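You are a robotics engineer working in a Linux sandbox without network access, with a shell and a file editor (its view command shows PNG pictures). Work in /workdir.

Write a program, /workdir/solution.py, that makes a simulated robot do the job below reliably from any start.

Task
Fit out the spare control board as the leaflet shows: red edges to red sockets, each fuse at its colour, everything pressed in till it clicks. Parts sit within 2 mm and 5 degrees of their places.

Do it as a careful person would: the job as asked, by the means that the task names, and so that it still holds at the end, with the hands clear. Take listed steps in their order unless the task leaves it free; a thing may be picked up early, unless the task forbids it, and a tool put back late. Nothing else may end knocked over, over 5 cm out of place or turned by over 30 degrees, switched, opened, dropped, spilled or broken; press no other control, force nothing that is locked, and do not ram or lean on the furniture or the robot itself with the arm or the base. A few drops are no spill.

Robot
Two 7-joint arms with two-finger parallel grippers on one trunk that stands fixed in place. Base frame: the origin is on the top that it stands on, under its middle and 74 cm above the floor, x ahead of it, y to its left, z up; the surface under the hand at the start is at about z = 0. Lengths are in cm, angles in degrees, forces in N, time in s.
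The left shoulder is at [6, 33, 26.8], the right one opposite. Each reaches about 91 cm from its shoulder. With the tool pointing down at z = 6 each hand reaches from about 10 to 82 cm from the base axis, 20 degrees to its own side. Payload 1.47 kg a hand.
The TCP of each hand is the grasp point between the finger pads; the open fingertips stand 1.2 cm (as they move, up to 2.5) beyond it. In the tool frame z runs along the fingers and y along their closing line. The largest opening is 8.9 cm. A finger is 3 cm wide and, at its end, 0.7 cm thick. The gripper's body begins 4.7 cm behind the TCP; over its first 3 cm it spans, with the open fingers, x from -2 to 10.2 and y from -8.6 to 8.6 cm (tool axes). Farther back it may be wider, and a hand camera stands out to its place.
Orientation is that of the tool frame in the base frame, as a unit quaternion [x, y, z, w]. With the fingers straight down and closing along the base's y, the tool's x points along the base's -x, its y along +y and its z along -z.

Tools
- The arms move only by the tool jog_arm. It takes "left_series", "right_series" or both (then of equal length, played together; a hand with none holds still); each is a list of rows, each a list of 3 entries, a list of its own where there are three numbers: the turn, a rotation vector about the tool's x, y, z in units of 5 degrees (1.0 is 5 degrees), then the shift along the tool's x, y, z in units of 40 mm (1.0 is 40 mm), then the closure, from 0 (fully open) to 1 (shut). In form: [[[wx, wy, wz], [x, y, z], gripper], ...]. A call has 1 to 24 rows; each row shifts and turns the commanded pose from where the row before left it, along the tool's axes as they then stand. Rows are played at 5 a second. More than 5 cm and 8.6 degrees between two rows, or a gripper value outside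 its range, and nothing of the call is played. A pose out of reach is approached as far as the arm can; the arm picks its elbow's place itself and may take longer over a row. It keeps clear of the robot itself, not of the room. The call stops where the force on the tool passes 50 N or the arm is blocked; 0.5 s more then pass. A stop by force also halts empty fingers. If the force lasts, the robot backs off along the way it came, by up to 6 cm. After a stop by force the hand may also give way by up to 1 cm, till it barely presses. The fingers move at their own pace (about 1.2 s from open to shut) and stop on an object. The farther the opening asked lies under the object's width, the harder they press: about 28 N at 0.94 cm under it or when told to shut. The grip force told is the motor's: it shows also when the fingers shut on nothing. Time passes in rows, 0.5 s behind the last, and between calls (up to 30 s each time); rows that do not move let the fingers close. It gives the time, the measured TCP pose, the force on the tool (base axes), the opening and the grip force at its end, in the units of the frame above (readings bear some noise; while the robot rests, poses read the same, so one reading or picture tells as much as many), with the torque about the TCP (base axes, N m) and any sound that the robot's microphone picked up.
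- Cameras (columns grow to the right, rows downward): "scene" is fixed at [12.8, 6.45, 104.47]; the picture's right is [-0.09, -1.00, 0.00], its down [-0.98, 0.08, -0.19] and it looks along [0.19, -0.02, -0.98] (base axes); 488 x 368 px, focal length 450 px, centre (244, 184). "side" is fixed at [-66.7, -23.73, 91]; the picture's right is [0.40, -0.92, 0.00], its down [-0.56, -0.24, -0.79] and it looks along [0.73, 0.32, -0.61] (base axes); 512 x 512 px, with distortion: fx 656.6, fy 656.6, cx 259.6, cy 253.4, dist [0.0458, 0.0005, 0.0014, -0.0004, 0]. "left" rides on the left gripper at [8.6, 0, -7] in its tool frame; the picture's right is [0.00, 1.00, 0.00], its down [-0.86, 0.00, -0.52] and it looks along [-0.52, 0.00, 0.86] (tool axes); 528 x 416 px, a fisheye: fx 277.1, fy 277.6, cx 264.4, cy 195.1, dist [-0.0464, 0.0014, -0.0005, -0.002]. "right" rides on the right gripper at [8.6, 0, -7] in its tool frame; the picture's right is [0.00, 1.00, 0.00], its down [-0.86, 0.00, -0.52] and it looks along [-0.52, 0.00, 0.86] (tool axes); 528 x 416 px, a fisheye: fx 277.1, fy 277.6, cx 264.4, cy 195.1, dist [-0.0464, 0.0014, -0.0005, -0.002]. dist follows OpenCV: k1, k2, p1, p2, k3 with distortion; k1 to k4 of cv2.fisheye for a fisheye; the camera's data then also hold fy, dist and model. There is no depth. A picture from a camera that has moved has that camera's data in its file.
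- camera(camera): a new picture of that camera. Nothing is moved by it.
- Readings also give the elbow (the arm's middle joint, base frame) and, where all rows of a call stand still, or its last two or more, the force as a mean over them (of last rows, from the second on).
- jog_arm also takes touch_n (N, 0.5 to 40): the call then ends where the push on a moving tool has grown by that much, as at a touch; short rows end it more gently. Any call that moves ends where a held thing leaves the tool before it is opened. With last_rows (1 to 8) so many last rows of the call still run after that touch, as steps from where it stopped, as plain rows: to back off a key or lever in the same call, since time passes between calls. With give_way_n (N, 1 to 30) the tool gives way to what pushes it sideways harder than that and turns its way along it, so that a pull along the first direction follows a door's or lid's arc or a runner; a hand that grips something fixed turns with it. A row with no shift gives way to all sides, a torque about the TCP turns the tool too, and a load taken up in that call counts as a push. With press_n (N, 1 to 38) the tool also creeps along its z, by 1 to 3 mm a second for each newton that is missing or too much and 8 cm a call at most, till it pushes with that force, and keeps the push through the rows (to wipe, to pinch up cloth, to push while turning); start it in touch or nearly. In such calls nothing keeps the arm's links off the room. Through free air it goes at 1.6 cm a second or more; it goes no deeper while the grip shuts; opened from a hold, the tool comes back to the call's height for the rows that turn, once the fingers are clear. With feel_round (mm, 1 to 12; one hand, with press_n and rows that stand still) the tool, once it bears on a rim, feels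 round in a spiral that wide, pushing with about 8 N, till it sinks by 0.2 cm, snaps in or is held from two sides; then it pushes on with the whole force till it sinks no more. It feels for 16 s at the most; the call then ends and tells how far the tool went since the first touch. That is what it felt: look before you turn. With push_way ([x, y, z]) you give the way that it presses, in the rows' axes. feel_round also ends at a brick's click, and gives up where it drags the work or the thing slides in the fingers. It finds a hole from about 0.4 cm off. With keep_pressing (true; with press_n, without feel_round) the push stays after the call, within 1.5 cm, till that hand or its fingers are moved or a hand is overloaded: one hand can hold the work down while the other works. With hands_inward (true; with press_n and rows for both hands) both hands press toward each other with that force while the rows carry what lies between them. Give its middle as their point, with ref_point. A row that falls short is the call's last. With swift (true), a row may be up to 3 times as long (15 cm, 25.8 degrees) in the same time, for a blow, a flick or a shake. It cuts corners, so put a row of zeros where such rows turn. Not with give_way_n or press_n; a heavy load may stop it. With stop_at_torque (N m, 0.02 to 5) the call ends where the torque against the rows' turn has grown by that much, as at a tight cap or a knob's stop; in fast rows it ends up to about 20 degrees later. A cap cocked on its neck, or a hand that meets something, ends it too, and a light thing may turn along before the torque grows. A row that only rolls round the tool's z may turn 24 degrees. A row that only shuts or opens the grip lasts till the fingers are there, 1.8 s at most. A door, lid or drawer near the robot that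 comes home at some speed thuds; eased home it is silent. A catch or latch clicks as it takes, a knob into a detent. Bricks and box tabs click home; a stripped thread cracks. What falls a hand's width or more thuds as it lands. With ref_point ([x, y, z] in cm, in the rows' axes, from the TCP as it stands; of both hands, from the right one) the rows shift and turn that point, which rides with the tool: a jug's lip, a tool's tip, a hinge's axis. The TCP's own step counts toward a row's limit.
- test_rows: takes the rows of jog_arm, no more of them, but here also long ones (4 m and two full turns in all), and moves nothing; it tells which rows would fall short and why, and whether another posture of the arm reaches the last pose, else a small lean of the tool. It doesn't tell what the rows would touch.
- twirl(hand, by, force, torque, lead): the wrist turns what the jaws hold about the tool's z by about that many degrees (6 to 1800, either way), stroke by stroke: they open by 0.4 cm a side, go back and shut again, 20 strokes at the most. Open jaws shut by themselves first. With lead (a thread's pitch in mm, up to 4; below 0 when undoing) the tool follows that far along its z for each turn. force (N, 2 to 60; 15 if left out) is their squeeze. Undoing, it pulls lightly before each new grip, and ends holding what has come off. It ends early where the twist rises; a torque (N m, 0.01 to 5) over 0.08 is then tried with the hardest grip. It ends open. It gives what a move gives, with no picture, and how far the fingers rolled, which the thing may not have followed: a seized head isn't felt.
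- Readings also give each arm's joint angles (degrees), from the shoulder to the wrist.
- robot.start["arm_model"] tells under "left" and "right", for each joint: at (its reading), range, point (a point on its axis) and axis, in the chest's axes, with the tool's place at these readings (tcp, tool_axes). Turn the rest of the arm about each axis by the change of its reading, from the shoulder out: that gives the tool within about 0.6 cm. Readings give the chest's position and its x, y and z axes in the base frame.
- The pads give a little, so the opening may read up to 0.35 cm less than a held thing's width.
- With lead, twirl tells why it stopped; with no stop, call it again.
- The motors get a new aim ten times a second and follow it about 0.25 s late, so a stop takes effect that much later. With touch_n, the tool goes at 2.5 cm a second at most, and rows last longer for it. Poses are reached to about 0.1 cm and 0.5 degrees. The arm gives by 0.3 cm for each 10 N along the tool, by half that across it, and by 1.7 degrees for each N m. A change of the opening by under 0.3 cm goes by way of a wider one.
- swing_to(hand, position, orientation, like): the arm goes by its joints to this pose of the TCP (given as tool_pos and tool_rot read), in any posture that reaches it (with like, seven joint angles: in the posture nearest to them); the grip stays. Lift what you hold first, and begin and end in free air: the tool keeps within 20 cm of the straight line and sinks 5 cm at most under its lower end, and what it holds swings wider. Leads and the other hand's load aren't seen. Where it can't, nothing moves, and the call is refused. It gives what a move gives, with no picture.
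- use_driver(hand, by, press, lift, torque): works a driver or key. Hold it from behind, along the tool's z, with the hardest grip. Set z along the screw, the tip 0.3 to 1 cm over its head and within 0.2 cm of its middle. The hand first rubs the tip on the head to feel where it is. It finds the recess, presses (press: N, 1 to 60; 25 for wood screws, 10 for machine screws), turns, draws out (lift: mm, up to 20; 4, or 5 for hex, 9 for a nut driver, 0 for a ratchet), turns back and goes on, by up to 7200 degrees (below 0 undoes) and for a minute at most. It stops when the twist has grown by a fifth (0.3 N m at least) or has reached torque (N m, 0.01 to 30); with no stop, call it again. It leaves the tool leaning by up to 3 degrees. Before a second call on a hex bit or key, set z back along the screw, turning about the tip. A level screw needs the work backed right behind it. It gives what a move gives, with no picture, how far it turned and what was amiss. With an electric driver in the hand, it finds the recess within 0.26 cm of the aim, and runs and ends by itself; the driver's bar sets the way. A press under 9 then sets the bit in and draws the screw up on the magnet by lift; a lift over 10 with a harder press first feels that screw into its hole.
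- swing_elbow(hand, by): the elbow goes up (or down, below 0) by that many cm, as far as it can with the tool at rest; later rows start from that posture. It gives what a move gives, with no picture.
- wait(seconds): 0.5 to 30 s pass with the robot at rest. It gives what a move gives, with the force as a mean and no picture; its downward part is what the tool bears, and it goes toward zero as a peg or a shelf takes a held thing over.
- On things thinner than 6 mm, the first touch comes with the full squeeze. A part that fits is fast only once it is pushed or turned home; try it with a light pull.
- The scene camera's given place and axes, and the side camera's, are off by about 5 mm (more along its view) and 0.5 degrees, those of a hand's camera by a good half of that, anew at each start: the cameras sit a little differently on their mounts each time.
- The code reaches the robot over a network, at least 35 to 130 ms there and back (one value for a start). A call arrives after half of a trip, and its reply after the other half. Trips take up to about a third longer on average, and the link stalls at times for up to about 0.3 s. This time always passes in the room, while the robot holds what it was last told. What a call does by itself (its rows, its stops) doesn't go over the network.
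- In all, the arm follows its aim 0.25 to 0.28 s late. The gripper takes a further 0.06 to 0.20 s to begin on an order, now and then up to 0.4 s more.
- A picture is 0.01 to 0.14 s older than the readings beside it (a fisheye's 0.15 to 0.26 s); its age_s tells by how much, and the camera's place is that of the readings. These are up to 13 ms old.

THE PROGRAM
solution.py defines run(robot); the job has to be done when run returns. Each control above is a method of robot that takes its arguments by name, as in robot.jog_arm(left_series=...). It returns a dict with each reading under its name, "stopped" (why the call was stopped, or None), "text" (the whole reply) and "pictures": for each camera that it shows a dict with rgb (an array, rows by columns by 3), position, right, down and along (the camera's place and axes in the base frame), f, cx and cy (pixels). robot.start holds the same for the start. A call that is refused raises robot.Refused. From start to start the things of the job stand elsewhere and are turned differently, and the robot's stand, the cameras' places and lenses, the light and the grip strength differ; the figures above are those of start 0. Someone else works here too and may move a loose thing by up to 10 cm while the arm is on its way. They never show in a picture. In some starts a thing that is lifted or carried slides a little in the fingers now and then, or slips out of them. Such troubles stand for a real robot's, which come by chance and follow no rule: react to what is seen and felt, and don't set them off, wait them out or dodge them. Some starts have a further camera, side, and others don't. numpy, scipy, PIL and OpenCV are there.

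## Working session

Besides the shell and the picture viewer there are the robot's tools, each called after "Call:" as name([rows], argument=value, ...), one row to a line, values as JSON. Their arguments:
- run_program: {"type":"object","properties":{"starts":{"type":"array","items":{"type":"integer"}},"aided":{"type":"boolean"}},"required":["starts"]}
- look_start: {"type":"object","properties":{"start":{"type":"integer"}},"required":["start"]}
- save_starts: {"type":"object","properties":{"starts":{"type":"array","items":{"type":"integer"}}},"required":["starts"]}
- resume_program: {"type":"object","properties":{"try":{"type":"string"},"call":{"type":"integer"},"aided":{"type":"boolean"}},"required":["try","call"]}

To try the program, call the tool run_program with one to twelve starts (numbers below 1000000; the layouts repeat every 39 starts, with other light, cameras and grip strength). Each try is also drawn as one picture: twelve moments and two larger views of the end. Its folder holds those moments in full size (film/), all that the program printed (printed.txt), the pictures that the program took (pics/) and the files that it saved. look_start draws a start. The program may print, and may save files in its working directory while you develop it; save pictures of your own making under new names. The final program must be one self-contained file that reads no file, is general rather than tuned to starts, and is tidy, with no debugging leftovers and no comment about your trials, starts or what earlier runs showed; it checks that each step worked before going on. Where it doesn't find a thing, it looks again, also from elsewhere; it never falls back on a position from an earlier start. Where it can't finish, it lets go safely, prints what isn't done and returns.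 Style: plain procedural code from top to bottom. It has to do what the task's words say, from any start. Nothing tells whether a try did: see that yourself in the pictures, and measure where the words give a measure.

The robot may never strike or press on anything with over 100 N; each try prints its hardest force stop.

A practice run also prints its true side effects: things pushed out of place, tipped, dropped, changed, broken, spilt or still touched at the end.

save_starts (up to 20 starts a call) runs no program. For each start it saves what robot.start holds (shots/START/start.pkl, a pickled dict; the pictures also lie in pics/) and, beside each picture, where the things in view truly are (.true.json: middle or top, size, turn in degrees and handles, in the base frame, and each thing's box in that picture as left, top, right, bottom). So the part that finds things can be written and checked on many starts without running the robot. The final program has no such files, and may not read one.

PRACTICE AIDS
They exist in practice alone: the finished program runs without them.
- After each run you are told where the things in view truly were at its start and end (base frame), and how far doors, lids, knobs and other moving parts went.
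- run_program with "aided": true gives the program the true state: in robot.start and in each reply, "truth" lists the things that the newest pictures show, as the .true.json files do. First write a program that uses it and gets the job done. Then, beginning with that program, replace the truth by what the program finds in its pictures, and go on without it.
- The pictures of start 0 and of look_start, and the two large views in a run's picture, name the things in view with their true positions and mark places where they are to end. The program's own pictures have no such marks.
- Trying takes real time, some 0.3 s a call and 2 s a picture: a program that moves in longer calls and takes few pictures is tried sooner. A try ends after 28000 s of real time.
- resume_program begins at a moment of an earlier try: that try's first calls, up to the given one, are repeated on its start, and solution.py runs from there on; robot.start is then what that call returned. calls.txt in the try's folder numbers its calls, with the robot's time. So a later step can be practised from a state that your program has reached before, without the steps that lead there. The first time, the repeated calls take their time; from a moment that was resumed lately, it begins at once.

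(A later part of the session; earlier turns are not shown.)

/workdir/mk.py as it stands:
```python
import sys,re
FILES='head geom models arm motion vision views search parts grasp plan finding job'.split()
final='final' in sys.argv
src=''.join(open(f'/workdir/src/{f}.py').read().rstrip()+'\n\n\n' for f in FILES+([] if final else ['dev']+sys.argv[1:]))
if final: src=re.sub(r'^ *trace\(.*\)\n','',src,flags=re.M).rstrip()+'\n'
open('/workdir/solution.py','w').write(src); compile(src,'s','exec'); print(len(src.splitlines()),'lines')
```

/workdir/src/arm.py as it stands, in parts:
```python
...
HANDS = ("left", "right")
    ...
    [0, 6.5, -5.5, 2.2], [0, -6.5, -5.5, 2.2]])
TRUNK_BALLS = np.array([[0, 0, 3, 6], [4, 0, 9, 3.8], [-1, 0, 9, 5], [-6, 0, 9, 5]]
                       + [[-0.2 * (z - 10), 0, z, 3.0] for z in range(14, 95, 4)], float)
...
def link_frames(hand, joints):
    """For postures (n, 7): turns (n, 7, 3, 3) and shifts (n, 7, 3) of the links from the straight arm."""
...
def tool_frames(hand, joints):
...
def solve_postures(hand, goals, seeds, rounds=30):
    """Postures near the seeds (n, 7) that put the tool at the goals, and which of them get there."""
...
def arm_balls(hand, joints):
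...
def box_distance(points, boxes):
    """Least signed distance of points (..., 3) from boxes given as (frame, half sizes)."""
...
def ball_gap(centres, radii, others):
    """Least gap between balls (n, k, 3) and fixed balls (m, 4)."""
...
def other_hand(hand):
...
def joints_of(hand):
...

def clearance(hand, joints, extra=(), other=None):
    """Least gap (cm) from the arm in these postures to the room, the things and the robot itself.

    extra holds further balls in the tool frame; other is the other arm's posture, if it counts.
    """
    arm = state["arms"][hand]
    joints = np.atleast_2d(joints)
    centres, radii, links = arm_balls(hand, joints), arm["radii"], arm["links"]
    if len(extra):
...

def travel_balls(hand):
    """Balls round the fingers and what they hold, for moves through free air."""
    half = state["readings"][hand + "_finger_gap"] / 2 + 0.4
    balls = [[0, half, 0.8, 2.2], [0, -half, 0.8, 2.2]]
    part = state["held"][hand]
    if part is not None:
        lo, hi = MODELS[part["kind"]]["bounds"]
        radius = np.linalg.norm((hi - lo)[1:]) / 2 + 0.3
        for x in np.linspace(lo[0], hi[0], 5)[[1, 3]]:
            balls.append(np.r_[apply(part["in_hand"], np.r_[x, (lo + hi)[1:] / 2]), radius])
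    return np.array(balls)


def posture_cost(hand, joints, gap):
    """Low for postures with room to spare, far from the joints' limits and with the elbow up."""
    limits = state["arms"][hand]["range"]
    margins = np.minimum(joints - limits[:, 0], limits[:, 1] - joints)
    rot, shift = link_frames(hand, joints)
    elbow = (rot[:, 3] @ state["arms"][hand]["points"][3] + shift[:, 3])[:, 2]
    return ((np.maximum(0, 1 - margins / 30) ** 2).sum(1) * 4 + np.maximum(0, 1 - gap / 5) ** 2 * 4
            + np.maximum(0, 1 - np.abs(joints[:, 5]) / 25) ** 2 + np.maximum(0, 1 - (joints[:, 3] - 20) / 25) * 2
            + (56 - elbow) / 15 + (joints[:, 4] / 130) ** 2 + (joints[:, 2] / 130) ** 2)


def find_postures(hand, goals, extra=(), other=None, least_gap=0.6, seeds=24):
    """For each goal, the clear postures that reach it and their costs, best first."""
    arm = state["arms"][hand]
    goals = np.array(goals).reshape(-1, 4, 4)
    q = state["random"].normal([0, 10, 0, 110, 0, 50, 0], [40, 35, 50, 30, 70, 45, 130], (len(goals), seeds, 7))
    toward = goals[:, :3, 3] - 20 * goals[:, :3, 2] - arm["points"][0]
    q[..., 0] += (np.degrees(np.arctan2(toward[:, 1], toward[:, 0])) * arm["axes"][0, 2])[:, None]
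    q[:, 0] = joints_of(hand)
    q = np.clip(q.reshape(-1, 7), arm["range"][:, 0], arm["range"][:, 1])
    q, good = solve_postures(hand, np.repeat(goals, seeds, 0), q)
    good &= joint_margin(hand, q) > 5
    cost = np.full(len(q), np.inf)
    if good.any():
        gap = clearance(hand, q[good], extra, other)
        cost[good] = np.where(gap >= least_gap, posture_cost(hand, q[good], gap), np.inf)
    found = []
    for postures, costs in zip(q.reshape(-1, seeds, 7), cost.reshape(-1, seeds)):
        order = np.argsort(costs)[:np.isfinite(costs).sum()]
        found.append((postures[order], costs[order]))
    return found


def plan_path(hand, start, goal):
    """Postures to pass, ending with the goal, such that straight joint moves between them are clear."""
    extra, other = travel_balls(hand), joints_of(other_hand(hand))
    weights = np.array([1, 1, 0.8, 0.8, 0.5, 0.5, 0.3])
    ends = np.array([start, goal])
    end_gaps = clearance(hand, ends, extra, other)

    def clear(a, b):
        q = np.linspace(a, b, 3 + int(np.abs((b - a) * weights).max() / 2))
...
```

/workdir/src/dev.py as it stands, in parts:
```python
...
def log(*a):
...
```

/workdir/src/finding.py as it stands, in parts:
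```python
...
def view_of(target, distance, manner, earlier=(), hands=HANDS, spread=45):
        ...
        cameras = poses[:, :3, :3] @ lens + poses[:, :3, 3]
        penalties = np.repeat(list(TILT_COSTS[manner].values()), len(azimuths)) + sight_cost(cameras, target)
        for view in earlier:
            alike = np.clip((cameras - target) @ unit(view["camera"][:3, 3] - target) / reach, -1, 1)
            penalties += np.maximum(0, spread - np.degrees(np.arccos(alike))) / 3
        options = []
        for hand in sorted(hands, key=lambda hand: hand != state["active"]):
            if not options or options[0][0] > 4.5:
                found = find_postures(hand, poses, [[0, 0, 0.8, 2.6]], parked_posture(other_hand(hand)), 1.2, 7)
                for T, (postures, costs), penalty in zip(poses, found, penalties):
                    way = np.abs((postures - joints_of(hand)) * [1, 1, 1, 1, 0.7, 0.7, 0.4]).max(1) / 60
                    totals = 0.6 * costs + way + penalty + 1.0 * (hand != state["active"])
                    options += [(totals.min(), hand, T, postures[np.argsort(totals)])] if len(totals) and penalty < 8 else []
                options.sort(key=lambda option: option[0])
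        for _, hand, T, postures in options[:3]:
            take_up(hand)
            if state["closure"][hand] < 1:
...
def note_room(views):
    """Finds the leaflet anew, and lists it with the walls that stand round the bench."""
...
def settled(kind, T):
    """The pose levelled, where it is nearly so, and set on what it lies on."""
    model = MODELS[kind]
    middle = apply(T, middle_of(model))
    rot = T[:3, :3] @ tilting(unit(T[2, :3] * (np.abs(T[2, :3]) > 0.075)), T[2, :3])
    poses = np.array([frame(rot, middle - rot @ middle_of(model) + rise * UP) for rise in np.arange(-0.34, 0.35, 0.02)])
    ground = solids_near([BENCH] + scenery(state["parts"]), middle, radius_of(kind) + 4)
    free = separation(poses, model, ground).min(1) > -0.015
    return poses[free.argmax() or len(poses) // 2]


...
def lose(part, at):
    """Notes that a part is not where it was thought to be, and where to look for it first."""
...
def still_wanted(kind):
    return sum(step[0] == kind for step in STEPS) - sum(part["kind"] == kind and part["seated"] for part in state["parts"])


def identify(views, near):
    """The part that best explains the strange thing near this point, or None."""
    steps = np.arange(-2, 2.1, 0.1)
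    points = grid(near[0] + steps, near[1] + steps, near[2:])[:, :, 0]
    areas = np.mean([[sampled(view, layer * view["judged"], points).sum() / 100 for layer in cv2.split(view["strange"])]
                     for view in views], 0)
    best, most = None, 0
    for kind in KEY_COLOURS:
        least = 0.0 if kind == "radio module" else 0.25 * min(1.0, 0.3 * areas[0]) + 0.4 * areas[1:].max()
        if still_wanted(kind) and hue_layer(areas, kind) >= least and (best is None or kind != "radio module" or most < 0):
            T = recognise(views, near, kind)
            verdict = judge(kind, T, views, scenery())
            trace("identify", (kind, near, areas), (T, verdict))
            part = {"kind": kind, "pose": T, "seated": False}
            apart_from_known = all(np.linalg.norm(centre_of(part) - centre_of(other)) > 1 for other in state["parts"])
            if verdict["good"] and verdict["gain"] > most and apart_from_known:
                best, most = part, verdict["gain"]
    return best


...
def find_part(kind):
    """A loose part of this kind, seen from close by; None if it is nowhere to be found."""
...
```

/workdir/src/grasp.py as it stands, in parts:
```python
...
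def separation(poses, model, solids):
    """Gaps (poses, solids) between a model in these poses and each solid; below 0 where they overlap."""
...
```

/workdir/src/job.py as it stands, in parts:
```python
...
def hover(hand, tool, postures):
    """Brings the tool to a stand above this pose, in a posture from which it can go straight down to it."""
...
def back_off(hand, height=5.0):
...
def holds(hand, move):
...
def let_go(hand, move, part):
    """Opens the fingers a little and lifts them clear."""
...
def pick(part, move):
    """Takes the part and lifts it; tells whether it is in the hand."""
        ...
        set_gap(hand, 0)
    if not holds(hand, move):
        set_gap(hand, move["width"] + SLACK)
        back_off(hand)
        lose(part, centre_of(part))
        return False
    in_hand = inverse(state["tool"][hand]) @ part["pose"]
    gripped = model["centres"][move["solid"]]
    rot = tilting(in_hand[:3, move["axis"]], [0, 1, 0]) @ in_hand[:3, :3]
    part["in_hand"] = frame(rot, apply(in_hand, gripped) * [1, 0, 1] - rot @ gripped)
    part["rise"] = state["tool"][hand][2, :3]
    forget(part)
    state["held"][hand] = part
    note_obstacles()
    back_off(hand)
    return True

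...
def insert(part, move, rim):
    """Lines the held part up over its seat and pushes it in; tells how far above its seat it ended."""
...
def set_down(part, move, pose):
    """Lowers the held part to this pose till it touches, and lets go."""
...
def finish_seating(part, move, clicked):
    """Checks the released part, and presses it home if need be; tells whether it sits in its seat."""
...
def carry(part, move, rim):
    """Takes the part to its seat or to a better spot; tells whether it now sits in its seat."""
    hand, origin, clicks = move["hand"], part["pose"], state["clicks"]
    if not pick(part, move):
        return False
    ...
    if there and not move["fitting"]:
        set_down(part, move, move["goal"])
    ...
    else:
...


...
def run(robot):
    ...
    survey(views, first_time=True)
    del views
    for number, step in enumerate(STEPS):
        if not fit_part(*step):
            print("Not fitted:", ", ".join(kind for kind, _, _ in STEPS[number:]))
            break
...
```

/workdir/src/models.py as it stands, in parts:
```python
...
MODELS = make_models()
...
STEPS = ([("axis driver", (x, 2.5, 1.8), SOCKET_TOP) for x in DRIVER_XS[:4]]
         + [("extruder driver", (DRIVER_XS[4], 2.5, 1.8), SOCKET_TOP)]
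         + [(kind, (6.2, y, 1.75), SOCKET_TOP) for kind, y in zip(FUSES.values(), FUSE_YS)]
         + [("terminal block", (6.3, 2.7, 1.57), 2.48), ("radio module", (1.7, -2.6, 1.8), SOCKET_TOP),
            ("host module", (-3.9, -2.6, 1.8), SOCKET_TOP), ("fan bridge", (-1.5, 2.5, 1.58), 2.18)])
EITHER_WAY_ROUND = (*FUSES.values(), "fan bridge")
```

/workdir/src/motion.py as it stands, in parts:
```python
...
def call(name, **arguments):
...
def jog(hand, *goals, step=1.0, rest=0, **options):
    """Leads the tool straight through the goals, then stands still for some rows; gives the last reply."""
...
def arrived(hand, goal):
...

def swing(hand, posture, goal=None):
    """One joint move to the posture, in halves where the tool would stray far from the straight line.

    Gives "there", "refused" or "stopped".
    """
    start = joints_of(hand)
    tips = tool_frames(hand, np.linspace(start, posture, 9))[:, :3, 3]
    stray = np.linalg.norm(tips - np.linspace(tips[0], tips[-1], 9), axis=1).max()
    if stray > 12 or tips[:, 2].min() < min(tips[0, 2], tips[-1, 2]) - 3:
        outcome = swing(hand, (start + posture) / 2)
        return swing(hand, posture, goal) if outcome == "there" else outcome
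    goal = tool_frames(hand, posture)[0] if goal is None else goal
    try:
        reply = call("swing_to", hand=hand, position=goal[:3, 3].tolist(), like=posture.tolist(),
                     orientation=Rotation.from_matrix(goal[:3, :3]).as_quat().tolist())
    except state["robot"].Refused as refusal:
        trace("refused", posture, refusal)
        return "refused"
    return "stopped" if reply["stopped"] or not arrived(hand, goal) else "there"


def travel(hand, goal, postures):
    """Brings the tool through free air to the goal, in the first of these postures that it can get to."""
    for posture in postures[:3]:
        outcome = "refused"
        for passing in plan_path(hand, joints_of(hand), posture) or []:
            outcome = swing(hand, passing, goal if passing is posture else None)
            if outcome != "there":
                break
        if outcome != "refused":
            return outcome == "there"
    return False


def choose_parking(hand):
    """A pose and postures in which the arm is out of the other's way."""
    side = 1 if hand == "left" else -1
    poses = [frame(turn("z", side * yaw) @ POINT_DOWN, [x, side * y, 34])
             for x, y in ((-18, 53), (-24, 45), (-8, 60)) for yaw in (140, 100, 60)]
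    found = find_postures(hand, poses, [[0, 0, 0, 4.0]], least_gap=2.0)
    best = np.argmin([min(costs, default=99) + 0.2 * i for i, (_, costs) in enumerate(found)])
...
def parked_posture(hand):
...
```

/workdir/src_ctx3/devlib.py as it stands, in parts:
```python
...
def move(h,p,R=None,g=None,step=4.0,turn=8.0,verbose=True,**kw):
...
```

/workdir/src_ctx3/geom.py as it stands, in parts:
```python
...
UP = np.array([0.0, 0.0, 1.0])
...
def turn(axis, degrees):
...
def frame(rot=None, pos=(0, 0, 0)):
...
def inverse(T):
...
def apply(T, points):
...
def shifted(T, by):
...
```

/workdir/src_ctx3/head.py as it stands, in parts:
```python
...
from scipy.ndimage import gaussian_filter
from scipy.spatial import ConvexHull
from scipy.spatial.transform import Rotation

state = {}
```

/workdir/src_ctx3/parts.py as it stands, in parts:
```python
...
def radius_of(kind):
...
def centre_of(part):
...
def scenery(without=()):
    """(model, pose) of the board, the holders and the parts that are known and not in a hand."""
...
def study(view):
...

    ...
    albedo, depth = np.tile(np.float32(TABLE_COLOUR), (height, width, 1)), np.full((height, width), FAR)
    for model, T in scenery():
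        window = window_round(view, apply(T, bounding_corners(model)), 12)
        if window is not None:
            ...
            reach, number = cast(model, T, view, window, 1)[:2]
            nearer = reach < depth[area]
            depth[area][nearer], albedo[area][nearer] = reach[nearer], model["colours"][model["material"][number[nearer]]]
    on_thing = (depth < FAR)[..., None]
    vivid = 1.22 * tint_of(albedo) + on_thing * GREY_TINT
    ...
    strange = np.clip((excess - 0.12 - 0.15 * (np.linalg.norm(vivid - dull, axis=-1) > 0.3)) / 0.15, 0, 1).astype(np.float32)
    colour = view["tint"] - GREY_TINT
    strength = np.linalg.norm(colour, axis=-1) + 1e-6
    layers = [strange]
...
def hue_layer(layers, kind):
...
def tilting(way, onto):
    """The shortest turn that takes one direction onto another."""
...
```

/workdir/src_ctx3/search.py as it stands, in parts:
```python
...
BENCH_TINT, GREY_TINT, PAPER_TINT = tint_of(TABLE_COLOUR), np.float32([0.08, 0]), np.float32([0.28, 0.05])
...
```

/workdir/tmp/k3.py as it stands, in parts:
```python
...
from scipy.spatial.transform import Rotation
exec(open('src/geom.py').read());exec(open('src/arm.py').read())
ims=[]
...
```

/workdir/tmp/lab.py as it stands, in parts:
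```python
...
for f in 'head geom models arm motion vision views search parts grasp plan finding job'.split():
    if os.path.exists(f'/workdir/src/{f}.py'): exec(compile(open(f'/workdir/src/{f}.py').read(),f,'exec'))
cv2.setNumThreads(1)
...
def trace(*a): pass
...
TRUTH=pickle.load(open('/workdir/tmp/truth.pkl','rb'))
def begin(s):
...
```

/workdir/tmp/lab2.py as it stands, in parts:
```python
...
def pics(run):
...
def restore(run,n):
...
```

```bash
cd /workdir && cp -r src src_ctx4 && python - <<'E'
import re
def sub(f,a,b,n=1):
    s=open(f'src/{f}.py').read(); assert s.count(a)>=1,(f,a); open(f'src/{f}.py','w').write(s.replace(a,b) if n==0 else s.replace(a,b,n))
s=open('src/arm.py').read()
a=s.index('def clearance('); b=s.index('def travel_balls(')
s=s[:a]+'''def clearances(hand, joints, extra=(), other=None):
    """Least gaps (cm) of the arm in these postures: from the bench and low things, from tall things, from the robot.

    extra holds further balls in the tool frame; other is the other arm's posture, if it counts.
    """
    arm = state["arms"][hand]
    joints = np.atleast_2d(joints)
    centres, radii, links = arm_balls(hand, joints), arm["radii"], arm["links"]
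    if len(extra):
        extra = np.array(extra, float)
        tools = tool_frames(hand, joints)
        more = (tools[:, None, :3, :3] @ extra[:, :3, None])[..., 0] + tools[:, None, :3, 3]
        centres, radii = np.concatenate([centres, more], 1), np.r_[radii, extra[:, 3]]
        links = np.r_[links, np.full(len(extra), 6)]
    below = centres[..., 2].copy()
    near = below - radii < 9
    below[near] = np.minimum(below[near], box_distance(centres[near], state["low boxes"]))
    own = [ball_gap(centres, radii, np.vstack([TRUNK_BALLS, state["arms"][other_hand(hand)]["column"]])) - 0.7,
           ball_gap(centres[:, links >= 4], radii[links >= 4], arm["column"]) - 1.2]
    for upper, lower in ((links == 1, links >= 4), (links == 2, links >= 5), ((links == 3) | (links == 4), links == 6)):
        between = np.linalg.norm(centres[:, upper, None] - centres[:, None, lower], axis=-1)
        own.append((between - radii[upper, None] - radii[lower]).min((1, 2)) - 1.5)
    if other is not None:
        name = other_hand(hand)
        balls = np.c_[arm_balls(name, other)[0], state["arms"][name]["radii"]]
        own.append(ball_gap(centres, radii, np.vstack([balls, np.r_[tool_frames(name, other)[0, :3, 3], 6.0]])) - 3)
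    return np.c_[(below - radii).min(1), (box_distance(centres, state["walls"]) - radii).min(1) - 2, np.min(own, 0)]


'''+s[b:]
a=s.index('def posture_cost('); b=s.index('def find_postures(')
s=s[:a]+'''def posture_cost(hand, joints, gaps):
    """Low for postures with room to spare, far from the joints' limits, with the elbow up and nothing twisted."""
    limits = state["arms"][hand]["range"]
    margins = np.minimum(joints - limits[:, 0], limits[:, 1] - joints)
    rot, shift = link_frames(hand, joints)
    elbow = (rot[:, 3] @ state["arms"][hand]["points"][3] + shift[:, 3])[:, 2]
    twisted = np.maximum(0, np.maximum(EASY_RANGE[:, 0] - joints, joints - EASY_RANGE[:, 1])).sum(1)
    return ((np.maximum(0, 1 - margins / 25) ** 2).sum(1) * 4 + np.maximum(0, 1 - gaps.min(1) / 4) ** 2 * 4
            + np.maximum(0, 1 - np.abs(joints[:, 5]) / 25) ** 2 + twisted / 12
            + (56 - elbow) / 15 + (joints[:, 4] / 110) ** 2 + (joints[:, 2] / 110) ** 2)


'''+s[b:]
s=s.replace('''        gap = clearance(hand, q[good], extra, other)
        cost[good] = np.where(gap >= least_gap, posture_cost(hand, q[good], gap), np.inf)''','''        gaps = clearances(hand, q[good], extra, other)
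        cost[good] = np.where(gaps.min(1) >= least_gap, posture_cost(hand, q[good], gaps), np.inf)''')
s=s.replace("[0, 10, 0, 110, 0, 50, 0], [40, 35, 50, 30, 70, 45, 130]","[0, 10, 0, 110, 0, 50, 0], [35, 30, 40, 30, 55, 45, 130]")
s=s.replace('''TRUNK_BALLS = ''','''EASY_RANGE = np.array([[-160, 160], [-52, 70], [-85, 85], [40, 168], [-105, 105], [-50, 145], [-170, 170]])
JOINT_WEIGHTS = np.array([1, 1, 0.8, 0.8, 0.5, 0.5, 0.3])
TRUNK_BALLS = ''',1)
a=s.index('def plan_path(')
s=s[:a]+'''def way_is_clear(hand, start, goal, ends):
    """Whether a straight joint move keeps off everything; near the ends of its path it may be as close as they are."""
    postures, end_gaps = ends
    q = np.linspace(start, goal, 3 + int(np.abs((goal - start) * JOINT_WEIGHTS).max() / 2))
    from_ends = np.linalg.norm((q[:, None] - postures) * JOINT_WEIGHTS, axis=-1)[..., None]
    needed = np.minimum([2.5, 2.5, 1.5], (end_gaps - 0.4 + from_ends / 15).min(1))
    return bool((clearances(hand, q, travel_balls(hand), joints_of(other_hand(hand))) >= needed).all())


def grow_trees(hand, ends):
    """A chain of postures from one end to the other, found by growing a random tree from each; or None."""
    postures, random = ends[0], state["random"]
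    trees = [[(q, None)] for q in postures]
    for tree, tool in zip(trees, tool_frames(hand, postures)):
        for rise in (5, 12, 22):
            q, good = solve_postures(hand, shifted(tool, rise * UP), tree[-1][0])
            if good[0] and way_is_clear(hand, tree[-1][0], q[0], ends):
                tree.append((q[0], len(tree) - 1))
    lowest, highest = np.minimum(EASY_RANGE[:, 0], postures.min(0)), np.maximum(EASY_RANGE[:, 1], postures.max(0))
    for attempt in range(700):
        tree, target = trees[attempt % 2], trees[1 - attempt % 2]
        if attempt >= 1:
            aim = postures[0] + (postures[1] - postures[0]) * random.uniform() + random.normal(0, 15 + attempt / 12, 7)
            aim = np.clip(aim, lowest, highest)
            near = int(np.argmin([np.linalg.norm((q - aim) * JOINT_WEIGHTS) for q, _ in tree]))
            step = aim - tree[near][0]
            aim = tree[near][0] + step * min(1, 50 / np.linalg.norm(step * JOINT_WEIGHTS))
            if not way_is_clear(hand, tree[near][0], aim, ends):
                continue
            tree.append((aim, near))
        near = int(np.argmin([np.linalg.norm((q - tree[-1][0]) * JOINT_WEIGHTS) for q, _ in target]))
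        if way_is_clear(hand, tree[-1][0], target[near][0], ends):
            halves = [[], []]
            for half, nodes, index in zip(halves, (tree, target), (len(tree) - 1, near)):
                while index is not None:
                    posture, index = nodes[index]
                    half.append(posture)
            return halves[attempt % 2][::-1] + halves[1 - attempt % 2]
    return None


def plan_path(hand, start, goal):
    """Postures to pass, ending with the goal, such that straight joint moves between them are clear; or None."""
    ends = np.array([start, goal]), clearances(hand, [start, goal], travel_balls(hand), joints_of(other_hand(hand)))
    if ends[1][1].min() < -0.5:
        return None
    chain = [start, goal] if way_is_clear(hand, start, goal, ends) else grow_trees(hand, ends)
    for share in (0.6, 0.5, 0.3, 0.2, 0) if chain else ():
        i = 1
        while i < len(chain) - 1:
            before, here, after = chain[i - 1:i + 2]
            if way_is_clear(hand, before, after, ends):
                del chain[i]
                continue
            chord = (after - before) * JOINT_WEIGHTS
            along = np.clip((here - before) * JOINT_WEIGHTS @ chord / (chord @ chord), 0, 1)
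            tighter = here + share * (before + along * (after - before) - here)
            if way_is_clear(hand, before, tighter, ends) and way_is_clear(hand, tighter, after, ends):
                chain[i] = tighter
            i += 1
    return chain and chain[1:]
'''
open('src/arm.py','w').write(s)

s=open('src/motion.py').read()
a=s.index('def swing(')
s=s[:a]+'''def swing(hand, posture, goal=None):
    """One joint move to the posture, in halves where the tool would stray far from the straight line.

    Gives "there", "refused", "stopped", or "astray" if the arm took another posture.
    """
    start = joints_of(hand)
    tips = tool_frames(hand, np.linspace(start, posture, 9))[:, :3, 3]
    stray = np.linalg.norm(tips - np.linspace(tips[0], tips[-1], 9), axis=1).max()
    if stray > 12 or tips[:, 2].min() < min(tips[0, 2], tips[-1, 2]) - 3:
        outcome = swing(hand, (start + posture) / 2)
        return swing(hand, posture, goal) if outcome == "there" else outcome
    goal = tool_frames(hand, posture)[0] if goal is None else goal
    try:
        reply = call("swing_to", hand=hand, position=goal[:3, 3].tolist(), like=posture.tolist(),
                     orientation=Rotation.from_matrix(goal[:3, :3]).as_quat().tolist())
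    except state["robot"].Refused as refusal:
        trace("refused", posture, refusal)
        return "refused"
    if reply["stopped"] or not arrived(hand, goal):
        return "stopped"
    meant, taken = arm_balls(hand, [posture, joints_of(hand)])
    return "there" if np.linalg.norm(meant - taken, axis=1).max() < 5 else "astray"


def travel(hand, goal, postures):
    """Brings the tool through free air to the goal, in the first of these postures that it can get to."""
    for posture in postures[:4]:
        outcome = "refused"
        for passing in plan_path(hand, joints_of(hand), posture) or []:
            outcome = swing(hand, passing, goal if passing is posture else None)
            if outcome != "there":
                break
        if outcome == "stopped":
            jog(hand, shifted(state["tool"][hand], 3 * UP), touch_n=10)
            return False
        if outcome != "refused" and arrived(hand, goal):
            return True
    return False


def choose_parking(hand):
    """A folded posture, turned as far from the work as the room allows."""
    arm, best, least = state["arms"][hand], None, np.inf
    toward = state["board"][:3, 3] - arm["points"][0]
    facing = np.degrees(np.arctan2(toward[1], toward[0])) * arm["axes"][0, 2]
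    work = [(state["board"] @ frame(None, [0, -2, 0]), np.array([36, 18, 60]))]
    for shoulder, elbow in ((-15, 125), (-25, 145), (-35, 130)):
        for way in (-1, 1):
            for roll in (-90, 0, 90, 160):
                q = np.tile([0.0, shoulder, 0, elbow, 0, 180 - shoulder - elbow, roll], (36, 1))
                q[:, 0] = np.clip(facing + way * 5 * np.arange(36), *EASY_RANGE[0])
                gaps = clearances(hand, q, [[0, 0, 0, 4.0]])[:, 1:].min(1)
                room = box_distance(arm_balls(hand, q), work)[:, arm["links"] >= 4].mean(1)
                costs = (np.arange(36) / 4 - np.minimum(room, 22) + 4 * np.maximum(4 - gaps, 0)
                         + 4 * np.maximum(2.5 - np.minimum.accumulate(gaps), 0))
                if costs.min() < least:
                    best, least = q[costs.argmin()], costs.min()
    return best


def park(hand):
    posture = state["parking"][hand]
    pose = tool_frames(hand, posture)[0]
    return arrived(hand, pose) or travel(hand, pose, [posture] * 3)


def take_up(hand):
    """Makes this the working hand."""
    state["active"] = hand
    park(other_hand(hand))
'''
open('src/motion.py','w').write(s)
sub('plan','parked_posture(other_hand(hand))','state["parking"][other_hand(hand)]')
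sub('finding','parked_posture(other_hand(hand))','state["parking"][other_hand(hand)]')
sub('head','from scipy.spatial import ConvexHull\n','')
E
cat > tmp/k5.py <<'E'
exec(open('/workdir/tmp/lab2.py').read())
restore('013_start0',len(pics('013_start0')))
for s in (0,3,5,7,10,12,13,21,25,31,38):
    L=[t for t in TRUTH[s] if t['name']=='leaflet'][0]; yaw=-90 if L['yaw']>-112 else -135
    st=begin(s); state['board']=B=frame(turn('z',yaw),L['centre'])@frame(None,[0,-30.9,-L['centre'][2]])
    globals()['find_leaflet']=lambda v:frame(turn('z',L['yaw']),np.array(L['centre'])*[1,1,0]); note_room([]); state['low boxes']=[]
    t=time.time(); o=[]
    for h in HANDS:
        q=choose_parking(h); o.append(f"{h[0]} {q[[0,1,3,6]].round()} {apply(inverse(B),tool_frames(h,q)[0,:3,3]).round()} {clearances(h,q,[[0,0,0,4]])[0,1:].round(1)} col {apply(inverse(B),state['arms'][h]['points'][0])[:2].round()}")
    print(s,yaw,*o,'%.1f'%(time.time()-t))
E
python tmp/k5.py
```

```text
0 -135 l [-60. -15. 125.   0.] [-30. -42.  27.] [18.6  4.1] col [  8. -32.] r [ 20. -35. 130.   0.] [28. 28. 34.] [4.3 4.1] col [55. 15.] 0.1
3 -90 l [-122.  -25.  145.  160.] [-44. -42.  20.] [8.4 4.1] col [-16. -24.] r [-11. -15. 125.   0.] [58. 15. 27.] [4.5 4.1] col [ 50. -24.] 0.1
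5 -135 l [-60. -15. 125.  90.] [-36. -41.  27.] [14.5  4.1] col [  3. -31.] r [ 27. -15. 125.   0.] [11. 27. 27.] [4.  4.1] col [49. 15.] 0.1
7 -90 l [-125.  -15.  125.  160.] [-42. -43.  27.] [10.7  4.1] col [ -9. -20.] r [  1. -15. 125.  90.] [56. 20. 27.] [4.2 4.1] col [ 57. -20.] 0.1
10 -90 l [-116.  -15.  125.  160.] [-44. -42.  27.] [8.3 4.1] col [ -8. -25.] r [  2. -15. 125.  90.] [56. 15. 27.] [5.3 4.1] col [ 58. -25.] 0.1
12 -90 l [ 16. -15. 125.  90.] [-1. 27. 27.] [4.7 4.1] col [-12. -11.] r [ -7. -35. 130. -90.] [58. 18. 34.] [5.7 4.1] col [ 54. -12.] 0.1
13 -135 l [-65. -15. 125. -90.] [-37. -43.  27.] [13.5  4.1] col [  0. -29.] r [ 25. -35. 130.   0.] [19. 27. 34.] [4.2 4.1] col [47. 17.] 0.1
21 -135 l [-67. -15. 125. -90.] [-22. -44.  27.] [28.9  4.1] col [ 15. -29.] r [ 31. -15. 125.   0.] [23. 27. 27.] [3.  4.1] col [62. 18.] 0.1
25 -135 l [-62. -15. 125. -90.] [-40. -43.  27.] [10.9  4.1] col [ -2. -32.] r [ 18. -35. 130. -90.] [18. 28. 34.] [4.5 4.1] col [45. 15.] 0.1
31 -90 l [-38. -15. 125.   0.] [-48.   6.  27.] [3.9 4.1] col [-23. -26.] r [-26. -15. 125.   0.] [60. 10. 27.] [4.8 4.1] col [ 43. -26.] 0.1
38 -90 l [-37. -15. 125.   0.] [-47.   8.  27.] [4.9 4.1] col [-23. -24.] r [-24. -15. 125.   0.] [60. 12. 27.] [4.8 4.1] col [ 43. -24.] 0.1
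```

```bash
cd /workdir && python - <<'E'
def sub(f,a,b,n=1):
    s=open(f'src/{f}.py').read(); assert s.count(a)>=1,(f,a); open(f'src/{f}.py','w').write(s.replace(a,b) if n==0 else s.replace(a,b,n))
sub('motion','((-15, 125), (-25, 145), (-35, 130))','((-15, 125), (-25, 145), (-35, 130), (-42, 152))')
sub('motion','''                room = box_distance(arm_balls(hand, q), work)[:, arm["links"] >= 4].mean(1)
                costs = (np.arange(36) / 4 - np.minimum(room, 22) + 4 * np.maximum(4 - gaps, 0)
                         + 4 * np.maximum(2.5 - np.minimum.accumulate(gaps), 0))''','''                balls = arm_balls(hand, q)
                room = np.minimum(box_distance(balls, work)[:, arm["links"] >= 4].mean(1), 20)
                room += np.minimum(np.linalg.norm((balls - state["board"][:3, 3])[..., :2], axis=-1).min(1), 30)
                costs = (np.arange(36) / 4 - room + 4 * np.maximum(4 - gaps, 0)
                         + 4 * np.maximum(2.5 - np.minimum.accumulate(gaps), 0))''')
E
python tmp/k5.py
```

```text
0 -135 l [-60. -35. 130.  90.] [-20. -39.  34.] [30.   4.1] col [  8. -32.] r [ 20. -35. 130.   0.] [28. 28. 34.] [4.3 4.1] col [55. 15.] 0.1
3 -90 l [-117.  -25.  145.  160.] [-46. -40.  20.] [6.9 4.1] col [-16. -24.] r [ -6. -15. 125.  90.] [54. 15. 27.] [6.5 4.1] col [ 50. -24.] 0.1
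5 -135 l [-115.  -15.  125.  -90.] [-11. -69.  27.] [37.7  4.1] col [  3. -31.] r [ 17. -35. 130. -90.] [23. 29. 34.] [3.9 4.1] col [49. 15.] 0.1
7 -90 l [-130.  -15.  125.  160.] [-40. -46.  27.] [12.9  4.1] col [ -9. -20.] r [  6. -35. 130.  90.] [54. 10. 34.] [12.   4.1] col [ 57. -20.] 0.1
10 -90 l [-136.  -15.  125.  160.] [-36. -53.  27.] [16.9  4.1] col [ -8. -25.] r [  7. -35. 130.  90.] [54.  5. 34.] [14.9  4.1] col [ 58. -25.] 0.1
12 -90 l [  1. -15. 125. 160.] [-11.  28.  27.] [3.5 4.1] col [-12. -11.] r [  3. -15. 125. 160.] [52. 28. 27.] [5.4 4.1] col [ 54. -12.] 0.1
13 -135 l [-110.  -15.  125.  -90.] [-16. -66.  27.] [32.8  4.1] col [  0. -29.] r [ 25. -35. 130. 160.] [19. 27. 34.] [3.9 4.1] col [47. 17.] 0.1
21 -135 l [-62. -15. 125. -90.] [-23. -41.  27.] [27.5  4.1] col [ 15. -29.] r [ 31. -15. 125.   0.] [23. 27. 27.] [3.  4.1] col [62. 18.] 0.1
25 -135 l [-107.  -15.  125.  -90.] [-20. -67.  27.] [29.3  4.1] col [ -2. -32.] r [ 23. -35. 130.  90.] [17. 26. 34.] [4.1 4.1] col [45. 15.] 0.1
31 -90 l [-38. -15. 125.   0.] [-48.   6.  27.] [3.9 4.1] col [-23. -26.] r [-21. -15. 125. -90.] [57. 12. 27.] [5.8 4.1] col [ 43. -26.] 0.1
38 -90 l [-37. -15. 125.   0.] [-47.   8.  27.] [4.9 4.1] col [-23. -24.] r [-19. -15. 125.   0.] [57. 13. 27.] [6.4 4.1] col [ 43. -24.] 0.1
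```

```bash
cd /workdir && cat > tmp/ed.py <<'E'
def sub(f,a,b,n=1):
    s=open(f'/workdir/src/{f}.py').read(); assert s.count(a)>=1,(f,a); open(f'/workdir/src/{f}.py','w').write(s.replace(a,b) if n==0 else s.replace(a,b,n))
def redef(f,name,text):
    import re
    s=open(f'/workdir/src/{f}.py').read(); m=re.search(r'^def %s\(.*?(?=^\S|\Z)'%name,s,re.S|re.M); assert m,name
    open(f'/workdir/src/{f}.py','w').write(s[:m.start()]+(text.strip('\n')+'\n\n\n' if text else '')+s[m.end():])
E
python - <<'E'
exec(open('/workdir/tmp/ed.py').read())
sub('job','tilting(in_hand[:3, move["axis"]], [0, 1, 0])','tilting(in_hand[:3, move["axis"]], [0, np.sign(in_hand[1, move["axis"]]), 0])')
sub('finding','separation(poses, model, ground).min(1) > -0.015','separation(poses, model, ground).min(1, initial=9) > -0.015')
redef('job','carry','''
def put_back(part, move, origin):
    """Lays the held part where it came from, or else straight below the hand."""
    hand = move["hand"]
    jog(hand, rest=4)
    if holds(hand, move) and hover(hand, origin @ inverse(part["in_hand"]), move["postures"][0]) and holds(hand, move):
        set_down(part, move, origin)
    elif holds(hand, move):
        jog(hand, shifted(state["tool"][hand], -state["tool"][hand][2, 3] * UP), step=0.4, touch_n=3)
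        let_go(hand, move, part)
        lose(part, centre_of(part))
    else:
        state["held"][hand] = None
        state["hints"].append(origin[:3, 3])
        lose(part, state["tool"][hand][:3, 3])


def carry(part, move, rim):
    """Takes the part to its seat or to a better spot; tells whether it now sits in its seat."""
    hand, origin, clicks = move["hand"], part["pose"], state["clicks"]
    if not pick(part, move):
        return False
    origin = part["pose"]
    there = holds(hand, move) and hover(hand, move["goal"] @ inverse(part["in_hand"]), move["postures"][1]) and holds(hand, move)
    if there and not move["fitting"]:
        set_down(part, move, move["goal"])
    elif there and insert(part, move, rim) is not None:
        let_go(hand, move, part)
        if finish_seating(part, move, state["clicks"] > clicks):
            part.update(seated=True, pose=move["goal"])
            return True
        lose(part, centre_of(part))
    else:
        back_off(hand, 4.0 * there)
        put_back(part, move, origin)
    return False
''')
sub('job','hand, origin, clicks = move["hand"], part["pose"], state["clicks"]','hand, clicks = move["hand"], state["clicks"]')
sub('job','''    del views
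''','''    del views
    for kind in ("fan bridge", "host module"):
        find_part(kind)
''')
sub('finding','''        if still_wanted(kind) and hue_layer(areas, kind) >= least and (best is None or kind != "radio module" or most < 0):''','''        known = sum(part["kind"] == kind for part in state["parts"])
        wanted = still_wanted(kind) and (known < COUNTS[kind] or hue_layer(areas, kind) > 0.3 * areas[0])
        if wanted and hue_layer(areas, kind) >= least and (best is None or kind != "radio module"):''')
sub('finding','''            if verdict["good"] and verdict["gain"] > most and apart_from_known:''','''            if verdict["good"] and verdict["fine"] > 0.35 and verdict["gain"] > max(most, 60 * radius_of(kind) ** 2) and apart_from_known:''')
sub('finding','sum(step[0] == kind for step in STEPS) -','COUNTS[kind] -')
sub('models','EITHER_WAY_ROUND =','COUNTS = {kind: sum(step[0] == kind for step in STEPS) for kind, _, _ in STEPS}\nEITHER_WAY_ROUND =')
sub('parts','''    for model, T in scenery():
        window''','''    large = np.zeros((height, width), np.uint8)
    for model, T in scenery():
        window''')
sub('parts','''            nearer = reach < depth[area]
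''','''            nearer = reach < depth[area]
            large[area] |= nearer & (model is MODELS["fan bridge"] or model is MODELS["host module"])
''')
sub('parts','''    colour = view["tint"] - GREY_TINT
''','''    strange *= 1 - cv2.dilate(large, np.ones((3, 3), np.uint8))
    colour = view["tint"] - GREY_TINT
''')
E
python mk.py
```

```text
2174 lines
```

Call:
run_program(starts=[0,7,2,14], aided=true)

```text
start 0: the program ran to its end; ended at 843 s after 478 calls; force stops 0; side effects: cb fuse red on the floor; picture: runs/014_start0/film.png
truly, at the start (base frame, cm): axis driver middle [43.5, 8.3, 1.1], turned -58.0 degrees; axis driver middle [45.8, 23.6, 1.7], turned 96.0 degrees; axis driver middle [39.4, 32.9, 1.1], turned -125.0 degrees; axis driver middle [22.0, 18.4, 1.1], turned 117.0 degrees; extruder driver middle [56.2, 22.2, 1.1], turned -82.0 degrees; blade fuse middle [23.9, -17.9, 0.3], turned -15.0 degrees; blade fuse middle [20.1, -19.7, 0.3], turned -130.0 degrees; blade fuse middle [21.9, -5.1, 0.7], turned 121.0 degrees; host module middle [37.6, -0.4, 1.0], turned 65.0 degrees; radio module middle [19.8, 25.8, 0.7], turned 1.0 degrees; terminal block middle [29.8, -5.8, 1.1], turned -139.0 degrees; fan bridge middle [30.7, 37.0, 2.0], turned -116.0 degrees; driver holder middle [51.3, 30.1, 0.7], turned -135.0 degrees; leaflet middle [56.1, -5.2, 13.3], turned -135.0 degrees; module holder middle [20.0, 0.9, 0.7], turned -142.0 degrees
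truly, at the end (base frame, cm): axis driver middle [35.7, 14.5, 2.9], turned -135.0 degrees; axis driver middle [38.7, 17.5, 2.9], turned -134.0 degrees; axis driver middle [40.2, 19.0, 2.9], turned -135.0 degrees; axis driver middle [37.2, 16.0, 2.9], turned -134.0 degrees; extruder driver middle [34.2, 13.0, 2.9], turned -135.0 degrees; blade fuse middle [-16.6, 27.3, -73.7], turned 118.0 degrees; blade fuse middle [20.1, -19.7, 0.3], turned -130.0 degrees; blade fuse middle [21.9, -5.1, 0.7], turned 121.0 degrees; host module middle [37.6, -0.4, 1.0], turned 65.0 degrees; radio module middle [19.8, 25.8, 0.7], turned 1.0 degrees; terminal block middle [29.8, -5.8, 1.1], turned -139.0 degrees; fan bridge middle [30.7, 37.0, 2.0], turned -116.0 degrees; leaflet middle [56.1, -5.2, 13.3], turned -135.0 degrees; module holder middle [20.0, 0.9, 0.7], turned -142.0 degrees
Not fitted: red fuse, blue fuse, yellow fuse, terminal block, radio module, host module, fan bridge

start 7: the program ran to its end; ended at 1544 s after 861 calls; force stops 0; side effects: none; picture: runs/014_start7/film.png
truly, at the start (base frame, cm): axis driver middle [19.4, 17.2, 1.1], turned -78.0 degrees; axis driver middle [29.9, 33.9, 1.7], turned -40.0 degrees; axis driver middle [26.9, 54.5, 1.1], turned 126.0 degrees; axis driver middle [23.3, 42.6, 1.7], turned -45.0 degrees; extruder driver middle [18.8, 42.8, 1.1], turned -53.0 degrees; blade fuse middle [45.7, -7.3, 0.3], turned 49.0 degrees; blade fuse middle [27.1, -12.1, 0.3], turned 26.0 degrees; blade fuse middle [36.7, 7.9, 0.5], turned 129.0 degrees; host module middle [13.8, -4.5, 1.0], turned 45.0 degrees; radio module middle [25.4, 3.1, 1.3], turned -78.0 degrees; terminal block middle [14.9, 3.3, 1.1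], turned 15.0 degrees; fan bridge middle [40.0, 37.9, 2.0], turned 108.0 degrees; module holder middle [30.5, 0.2, 0.7], turned -88.0 degrees; leaflet middle [56.8, 23.8, 13.3], turned -90.0 degrees; driver holder middle [28.4, 42.3, 0.7], turned -88.0 degrees
truly, at the end (base frame, cm): axis driver middle [30.0, 20.5, 2.9], turned -90.0 degrees; axis driver middle [30.1, 22.4, 2.9], turned -90.0 degrees; axis driver middle [30.1, 24.9, 2.9], turned -90.0 degrees; axis driver middle [30.0, 26.8, 2.9], turned -90.0 degrees; extruder driver middle [30.0, 18.4, 2.9], turned -90.0 degrees; blade fuse middle [26.7, 14.9, 2.6], turned 90.0 degrees; blade fuse middle [25.1, 14.9, 2.7], turned 91.0 degrees; blade fuse middle [23.5, 15.0, 2.7], turned 90.0 degrees; host module middle [25.0, 25.4, 2.8], turned -91.0 degrees; radio module middle [25.0, 19.4, 2.5], turned -90.0 degrees; terminal block middle [30.2, 14.8, 2.7], turned -90.0 degrees; fan bridge middle [40.0, 37.9, 2.0], turned 108.0 degrees; guide wheel middle [28.5, -45.0, 0.5], turned -90.0 degrees; slotted rail middle [41.0, -62.0, 1.0], turned -90.0 degrees; guide wheel middle [28.5, -57.0, 0.5], turned -90.0 degrees; leaflet middle [55.8, -69.0, 13.3], turned -90.0 degrees
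Not fitted: host module, fan bridge

start 2: the program ran to its end; ended at 1366 s after 698 calls; force stops 0; side effects: none; picture: runs/014_start2/film.png
truly, at the start (base frame, cm): axis driver middle [54.4, 18.3, 1.1], turned 34.0 degrees; axis driver middle [35.3, 32.7, 1.1], turned -123.0 degrees; axis driver middle [57.3, 34.2, 0.7], turned 15.0 degrees; axis driver middle [40.0, 5.5, 1.1], turned 170.0 degrees; extruder driver middle [29.6, 27.4, 1.1], turned -131.0 degrees; blade fuse middle [23.8, -7.6, 0.3], turned -105.0 degrees; blade fuse middle [17.3, -13.9, 0.3], turned -43.0 degrees; blade fuse middle [22.8, -11.7, 0.3], turned 75.0 degrees; host module middle [30.2, -5.2, 1.0], turned 83.0 degrees; radio module middle [10.4, 7.3, 0.7], turned -155.0 degrees; terminal block middle [27.0, -16.9, 1.1], turned -149.0 degrees; fan bridge middle [17.3, 17.3, 2.0], turned 157.0 degrees; leaflet middle [53.3, -3.6, 13.3], turned -135.0 degrees; driver holder middle [47.7, 26.5, 0.7], turned -135.0 degrees; module holder middle [17.3, -3.9, 0.7], turned -135.0 degrees
truly, at the end (base frame, cm): axis driver middle [36.6, 15.4, 2.9], turned -135.0 degrees; axis driver middle [35.1, 13.9, 2.9], turned -135.0 degrees; axis driver middle [33.7, 12.4, 2.9], turned -135.0 degrees; axis driver middle [32.2, 11.0, 2.9], turned -136.0 degrees; extruder driver middle [30.7, 9.5, 2.9], turned -136.0 degrees; blade fuse middle [34.8, 28.6, 0.3], turned 136.0 degrees; blade fuse middle [25.0, 10.8, 2.9], turned 51.0 degrees; blade fuse middle [23.9, 16.9, 0.5], turned 67.0 degrees; host module middle [30.2, -5.2, 1.0], turned 83.0 degrees; radio module middle [10.4, 7.3, 0.7], turned -155.0 degrees; terminal block middle [27.0, -16.9, 1.1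], turned -149.0 degrees; fan bridge middle [17.2, 17.3, 2.0], turned 158.0 degrees; leaflet middle [55.0, -1.9, 13.3], turned -134.0 degrees; module holder middle [17.3, -3.9, 0.7], turned -135.0 degrees
Not fitted: yellow fuse, terminal block, radio module, host module, fan bridge

start 14: the program ran to its end; ended at 1222 s after 673 calls; force stops 0; side effects: none; picture: runs/014_start14/film.png
truly, at the start (base frame, cm): axis driver middle [58.0, 18.5, 1.1], turned 155.0 degrees; axis driver middle [44.9, 23.4, 0.7], turned -165.0 degrees; axis driver middle [48.6, 10.7, 1.1], turned 56.0 degrees; axis driver middle [63.0, 28.8, 0.7], turned -38.0 degrees; extruder driver middle [40.4, 40.0, 1.1], turned -26.0 degrees; blade fuse middle [17.0, 6.0, 1.2], turned 169.0 degrees; blade fuse middle [18.8, 0.7, 0.9], turned -165.0 degrees; blade fuse middle [25.5, -6.8, 0.3], turned 2.0 degrees; host module middle [9.8, 22.0, 1.0], turned -69.0 degrees; radio module middle [36.1, -1.4, 0.7], turned -84.0 degrees; terminal block middle [37.3, 8.1, 1.1], turned -88.0 degrees; fan bridge middle [26.7, 32.5, 2.0], turned 8.0 degrees; driver holder middle [53.0, 30.1, 0.7], turned -133.0 degrees; leaflet middle [54.3, -6.0, 13.3], turned -135.0 degrees; module holder middle [17.7, 1.0, 0.7], turned -143.0 degrees
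truly, at the end (base frame, cm): axis driver middle [38.7, 17.5, 2.9], turned -135.0 degrees; axis driver middle [37.2, 16.0, 2.9], turned -135.0 degrees; axis driver middle [40.2, 19.0, 2.9], turned -135.0 degrees; axis driver middle [35.6, 14.4, 3.0], turned -135.0 degrees; extruder driver middle [34.2, 13.0, 2.9], turned -135.0 degrees; blade fuse middle [41.5, 33.3, 0.3], turned -177.0 degrees; blade fuse middle [41.8, 35.7, 0.3], turned -168.0 degrees; blade fuse middle [25.5, -6.8, 0.3], turned 2.0 degrees; host module middle [9.8, 22.0, 1.0], turned -69.0 degrees; radio module middle [36.1, -1.4, 0.7], turned -84.0 degrees; terminal block middle [37.3, 8.1, 1.1], turned -88.0 degrees; fan bridge middle [26.7, 32.5, 2.0], turned 8.0 degrees; leaflet middle [54.3, -6.0, 13.3], turned -135.0 degrees; module holder middle [17.7, 1.0, 0.7], turned -143.0 degrees
Not fitted: blue fuse, yellow fuse, terminal block, radio module, host module, fan bridge
```

```bash
cd /workdir && cat > tmp/lg.py <<'E'
import sys,re
run=sys.argv[1]; pat=sys.argv[2] if len(sys.argv)>2 else ''; n=int(sys.argv[3]) if len(sys.argv)>3 else 60; full=len(sys.argv)>4
L=open(f'/workdir/runs/{run}/log.txt').read().splitlines()
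if pat.isdigit(): i0=int(pat)
else: i0=next((i for i,l in enumerate(L) if re.search(pat,l)),0)
k=0
for i,l in enumerate(L[i0:],i0):
    if not full and (re.match(r' +(swi|jog) ',l) and 'HEARD' not in l and 'STOP' not in l or re.match(r' +pic',l)): continue
    l=re.sub(r' +',' ',l).replace('[ ','[').replace(' ]',']'); l=re.sub(r'stopped in row \d+ \(\w+ hand\): ','',l); l=re.sub(r' real \d+','',l); l=re.sub(r'(?<![\d])0\.',r'.',l)
    print(i,l[:200]); k+=1
    if k>=n: break
E
python tmp/lg.py 014_start0 'PLAN red fuse' 45 f
```

```text
425 PLAN red fuse [31.91 16.96 .25] up [. 1. -.] [err [-.07 .01 -.05] tilt 90] down left cost 13.79 grip 0,0 lean -19 -> -19 tip [. .4 1.87] short .00 to [30.21 -28.12 .22]
426  swi l t 525.1 [32.02 16.99 8.53] lean 19 gap .0 F [-.8, -.3, .2] dq 1
427  jog l t 526.5 [32. 16.99 8.53] lean 19 gap 2.69 F [-.4, .7, .1]
428  jog l t 527.7 [32.09 16.95 6.99] lean 19 gap 2.69 F [.6, -.2, -.4]
429  pic 84 left
430  refit red fuse [31.94 16.99 .24] up [-. 1. -.] [err [-.07 -.03 -.05] tilt 90] moved [-. -.04 -. .02 .31 .55] sh .93 fi .83 hue .94 lead .00 g 190 GOOD
431  jog l t 530.3 [32.04 17.19 3.91] lean 19 gap 2.69 F [-1.0, .5, -.3]
432  pic 85 left
433  refit red fuse [31.95 17.01 .24] up [-. 1. -.01] [err [-.06 -.05 -.06] tilt 90] moved [. -.02 -. .43 .01 .35] sh .89 fi .79 hue .94 lead .00 g 186 GOOD
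434  jog l t 532.9 [32.09 17.14 2.96] lean 19 gap 2.69 F [-.7, -.1, -.2]
435  at grasp tool off [.01 .05 -.05 -.04 -.01 .21]
436  jog l t 534.1 [32.05 17.13 2.99] lean 19 gap 1.88 F [-.6, -.2, .5]
437  jog l t 536.7 [32.05 17.02 8.02] lean 19 gap 1.88 F [-.3, .0, .2]
438  swi l t 538.8 [5.65 8.7 11.67] lean 21 gap 1.88 F [.3, .3, 1.0] dq 8
439  swi l t 539.9 [-3.61 -.7 11.94] lean 27 gap 1.88 F [.7, -.2, .3] dq 3
440  swi l t 542.2 [24.43 -24.62 14.86] lean 17 gap 1.88 F [.2, .3, .8] dq 3
441  swi l t 543.5 [30.44 -29.1 8.54] lean 19 gap 1.88 F [-.2, -.1, .1] dq 3
442  jog l t 545.7 [30.34 -29.15 4.47] lean 19 gap 1.88 F [.0, -.3, -.7]
443  pic 86 left
444  held change [.1 .03 -.03 -.14 .94 -.04] slid .07 sh .85 fi .83 hue .94 lead .00 g 201 GOOD
445  jog l t 549.1 [30.48 -29.14 2.97] lean 20 gap 1.88 F [-.2, -1.0, -.1] STOP touch
446  jog l t 550.6 [30.44 -29.1 2.96] lean 20 gap 2.69 F [.5, -.8, .4]
447  jog l t 553.2 [30.34 -29.15 8.] lean 20 gap 2.69 F [.6, .4, -.1]
448 PLAN red fuse [30.45 -28.93 .2] up [-. 1. -.01] [err [-.08 -.1 -1.58] tilt 89] FIT left cost 7.30 grip 0,0 lean 63 -> -27 tip [. 1.2 1.1] short .16 to [6.2 -.8 1.75]
449  swi l t 555.8 [30.37 -29.14 20.05] lean 20 gap 2.69 F [-.2, 1.0, -.6] dq 3
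450  swi l t 557.4 [23.63 -19.26 19.17] lean 58 gap 2.69 F [-.1, -.2, .2] dq 3
451  swi l t 559.5 [-4.49 -26.42 11.65] lean 46 gap 2.69 F [.2, -1.4, -.7] dq 0
452  swi l t 561.7 [17.51 -50.16 9.89] lean 50 gap 2.69 F [.0, .9, -.2] dq 1
453  swi l t 563.6 [30.94 -31.25 8.04] lean 63 gap 2.69 F [.7, -.4, .5] dq 1
454  jog l t 564.4 [30.98 -31.29 8.02] lean 63 gap 2.69 F [.9, .1, -.2]
455  jog l t 565.5 [31.01 -31.33 6.56] lean 63 gap 2.69 F [.0, .2, .1]
456  pic 87 left
457  refit red fuse [30.46 -29.01 .23] up [. 1. .01] [err [-.05 .04 -.06] tilt 90] moved [-.07 .04 .01 .37 1.04 -.41] sh .73 fi .60 hue .91 lead .00 g 215 GOOD
458  jog l t 568.1 [30.96 -31.3 3.66] lean 62 gap 2.69 F [.5, -.5, .2]
459  pic 88 left
460  refit red fuse [30.45 -29.02 .24] up [. 1. .03] [err [-.04 .06 -.04] tilt 90] moved [.01 .01 . .39 .81 -.12] sh .74 fi .57 hue .95 lead .00 g 302 GOOD
461  jog l t 570.7 [31.01 -31.2 2.6] lean 61 gap 2.69 F [.4, -.5, -.3]
462  at grasp tool off [.08 .12 -.06 .09 -.1 -.01]
463  jog l t 571.9 [31. -31.2 2.6] lean 61 gap 1.87 F [.0, .3, -.4]
464  jog l t 574.5 [30.97 -31.22 7.59] lean 61 gap 1.87 F [.8, -.4, .2]
465  swi l t 576.1 [25.07 -47.24 7.] lean 56 gap .0 F [-2.0, -2.1, .6] dq 15 STOP stopped (left hand): the held thing left the tool HEARD thud, thud
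466  jog l t 577.9 [25.17 -46.92 9.9] lean 56 gap .0 F [-.6, .7, .3]
467  jog l t 578.7 [25.17 -46.94 9.89] lean 56 gap .0 F [-.2, -.8, .8]
468  jog l t 580.0 [25.17 -46.94 9.89] lean 56 gap .0 F [-.9, .7, -.1]
469  swi l t 581.8 [22.74 -49.87 19.6] lean 31 gap .0 F [.1, -.2, -.5] dq 0
```

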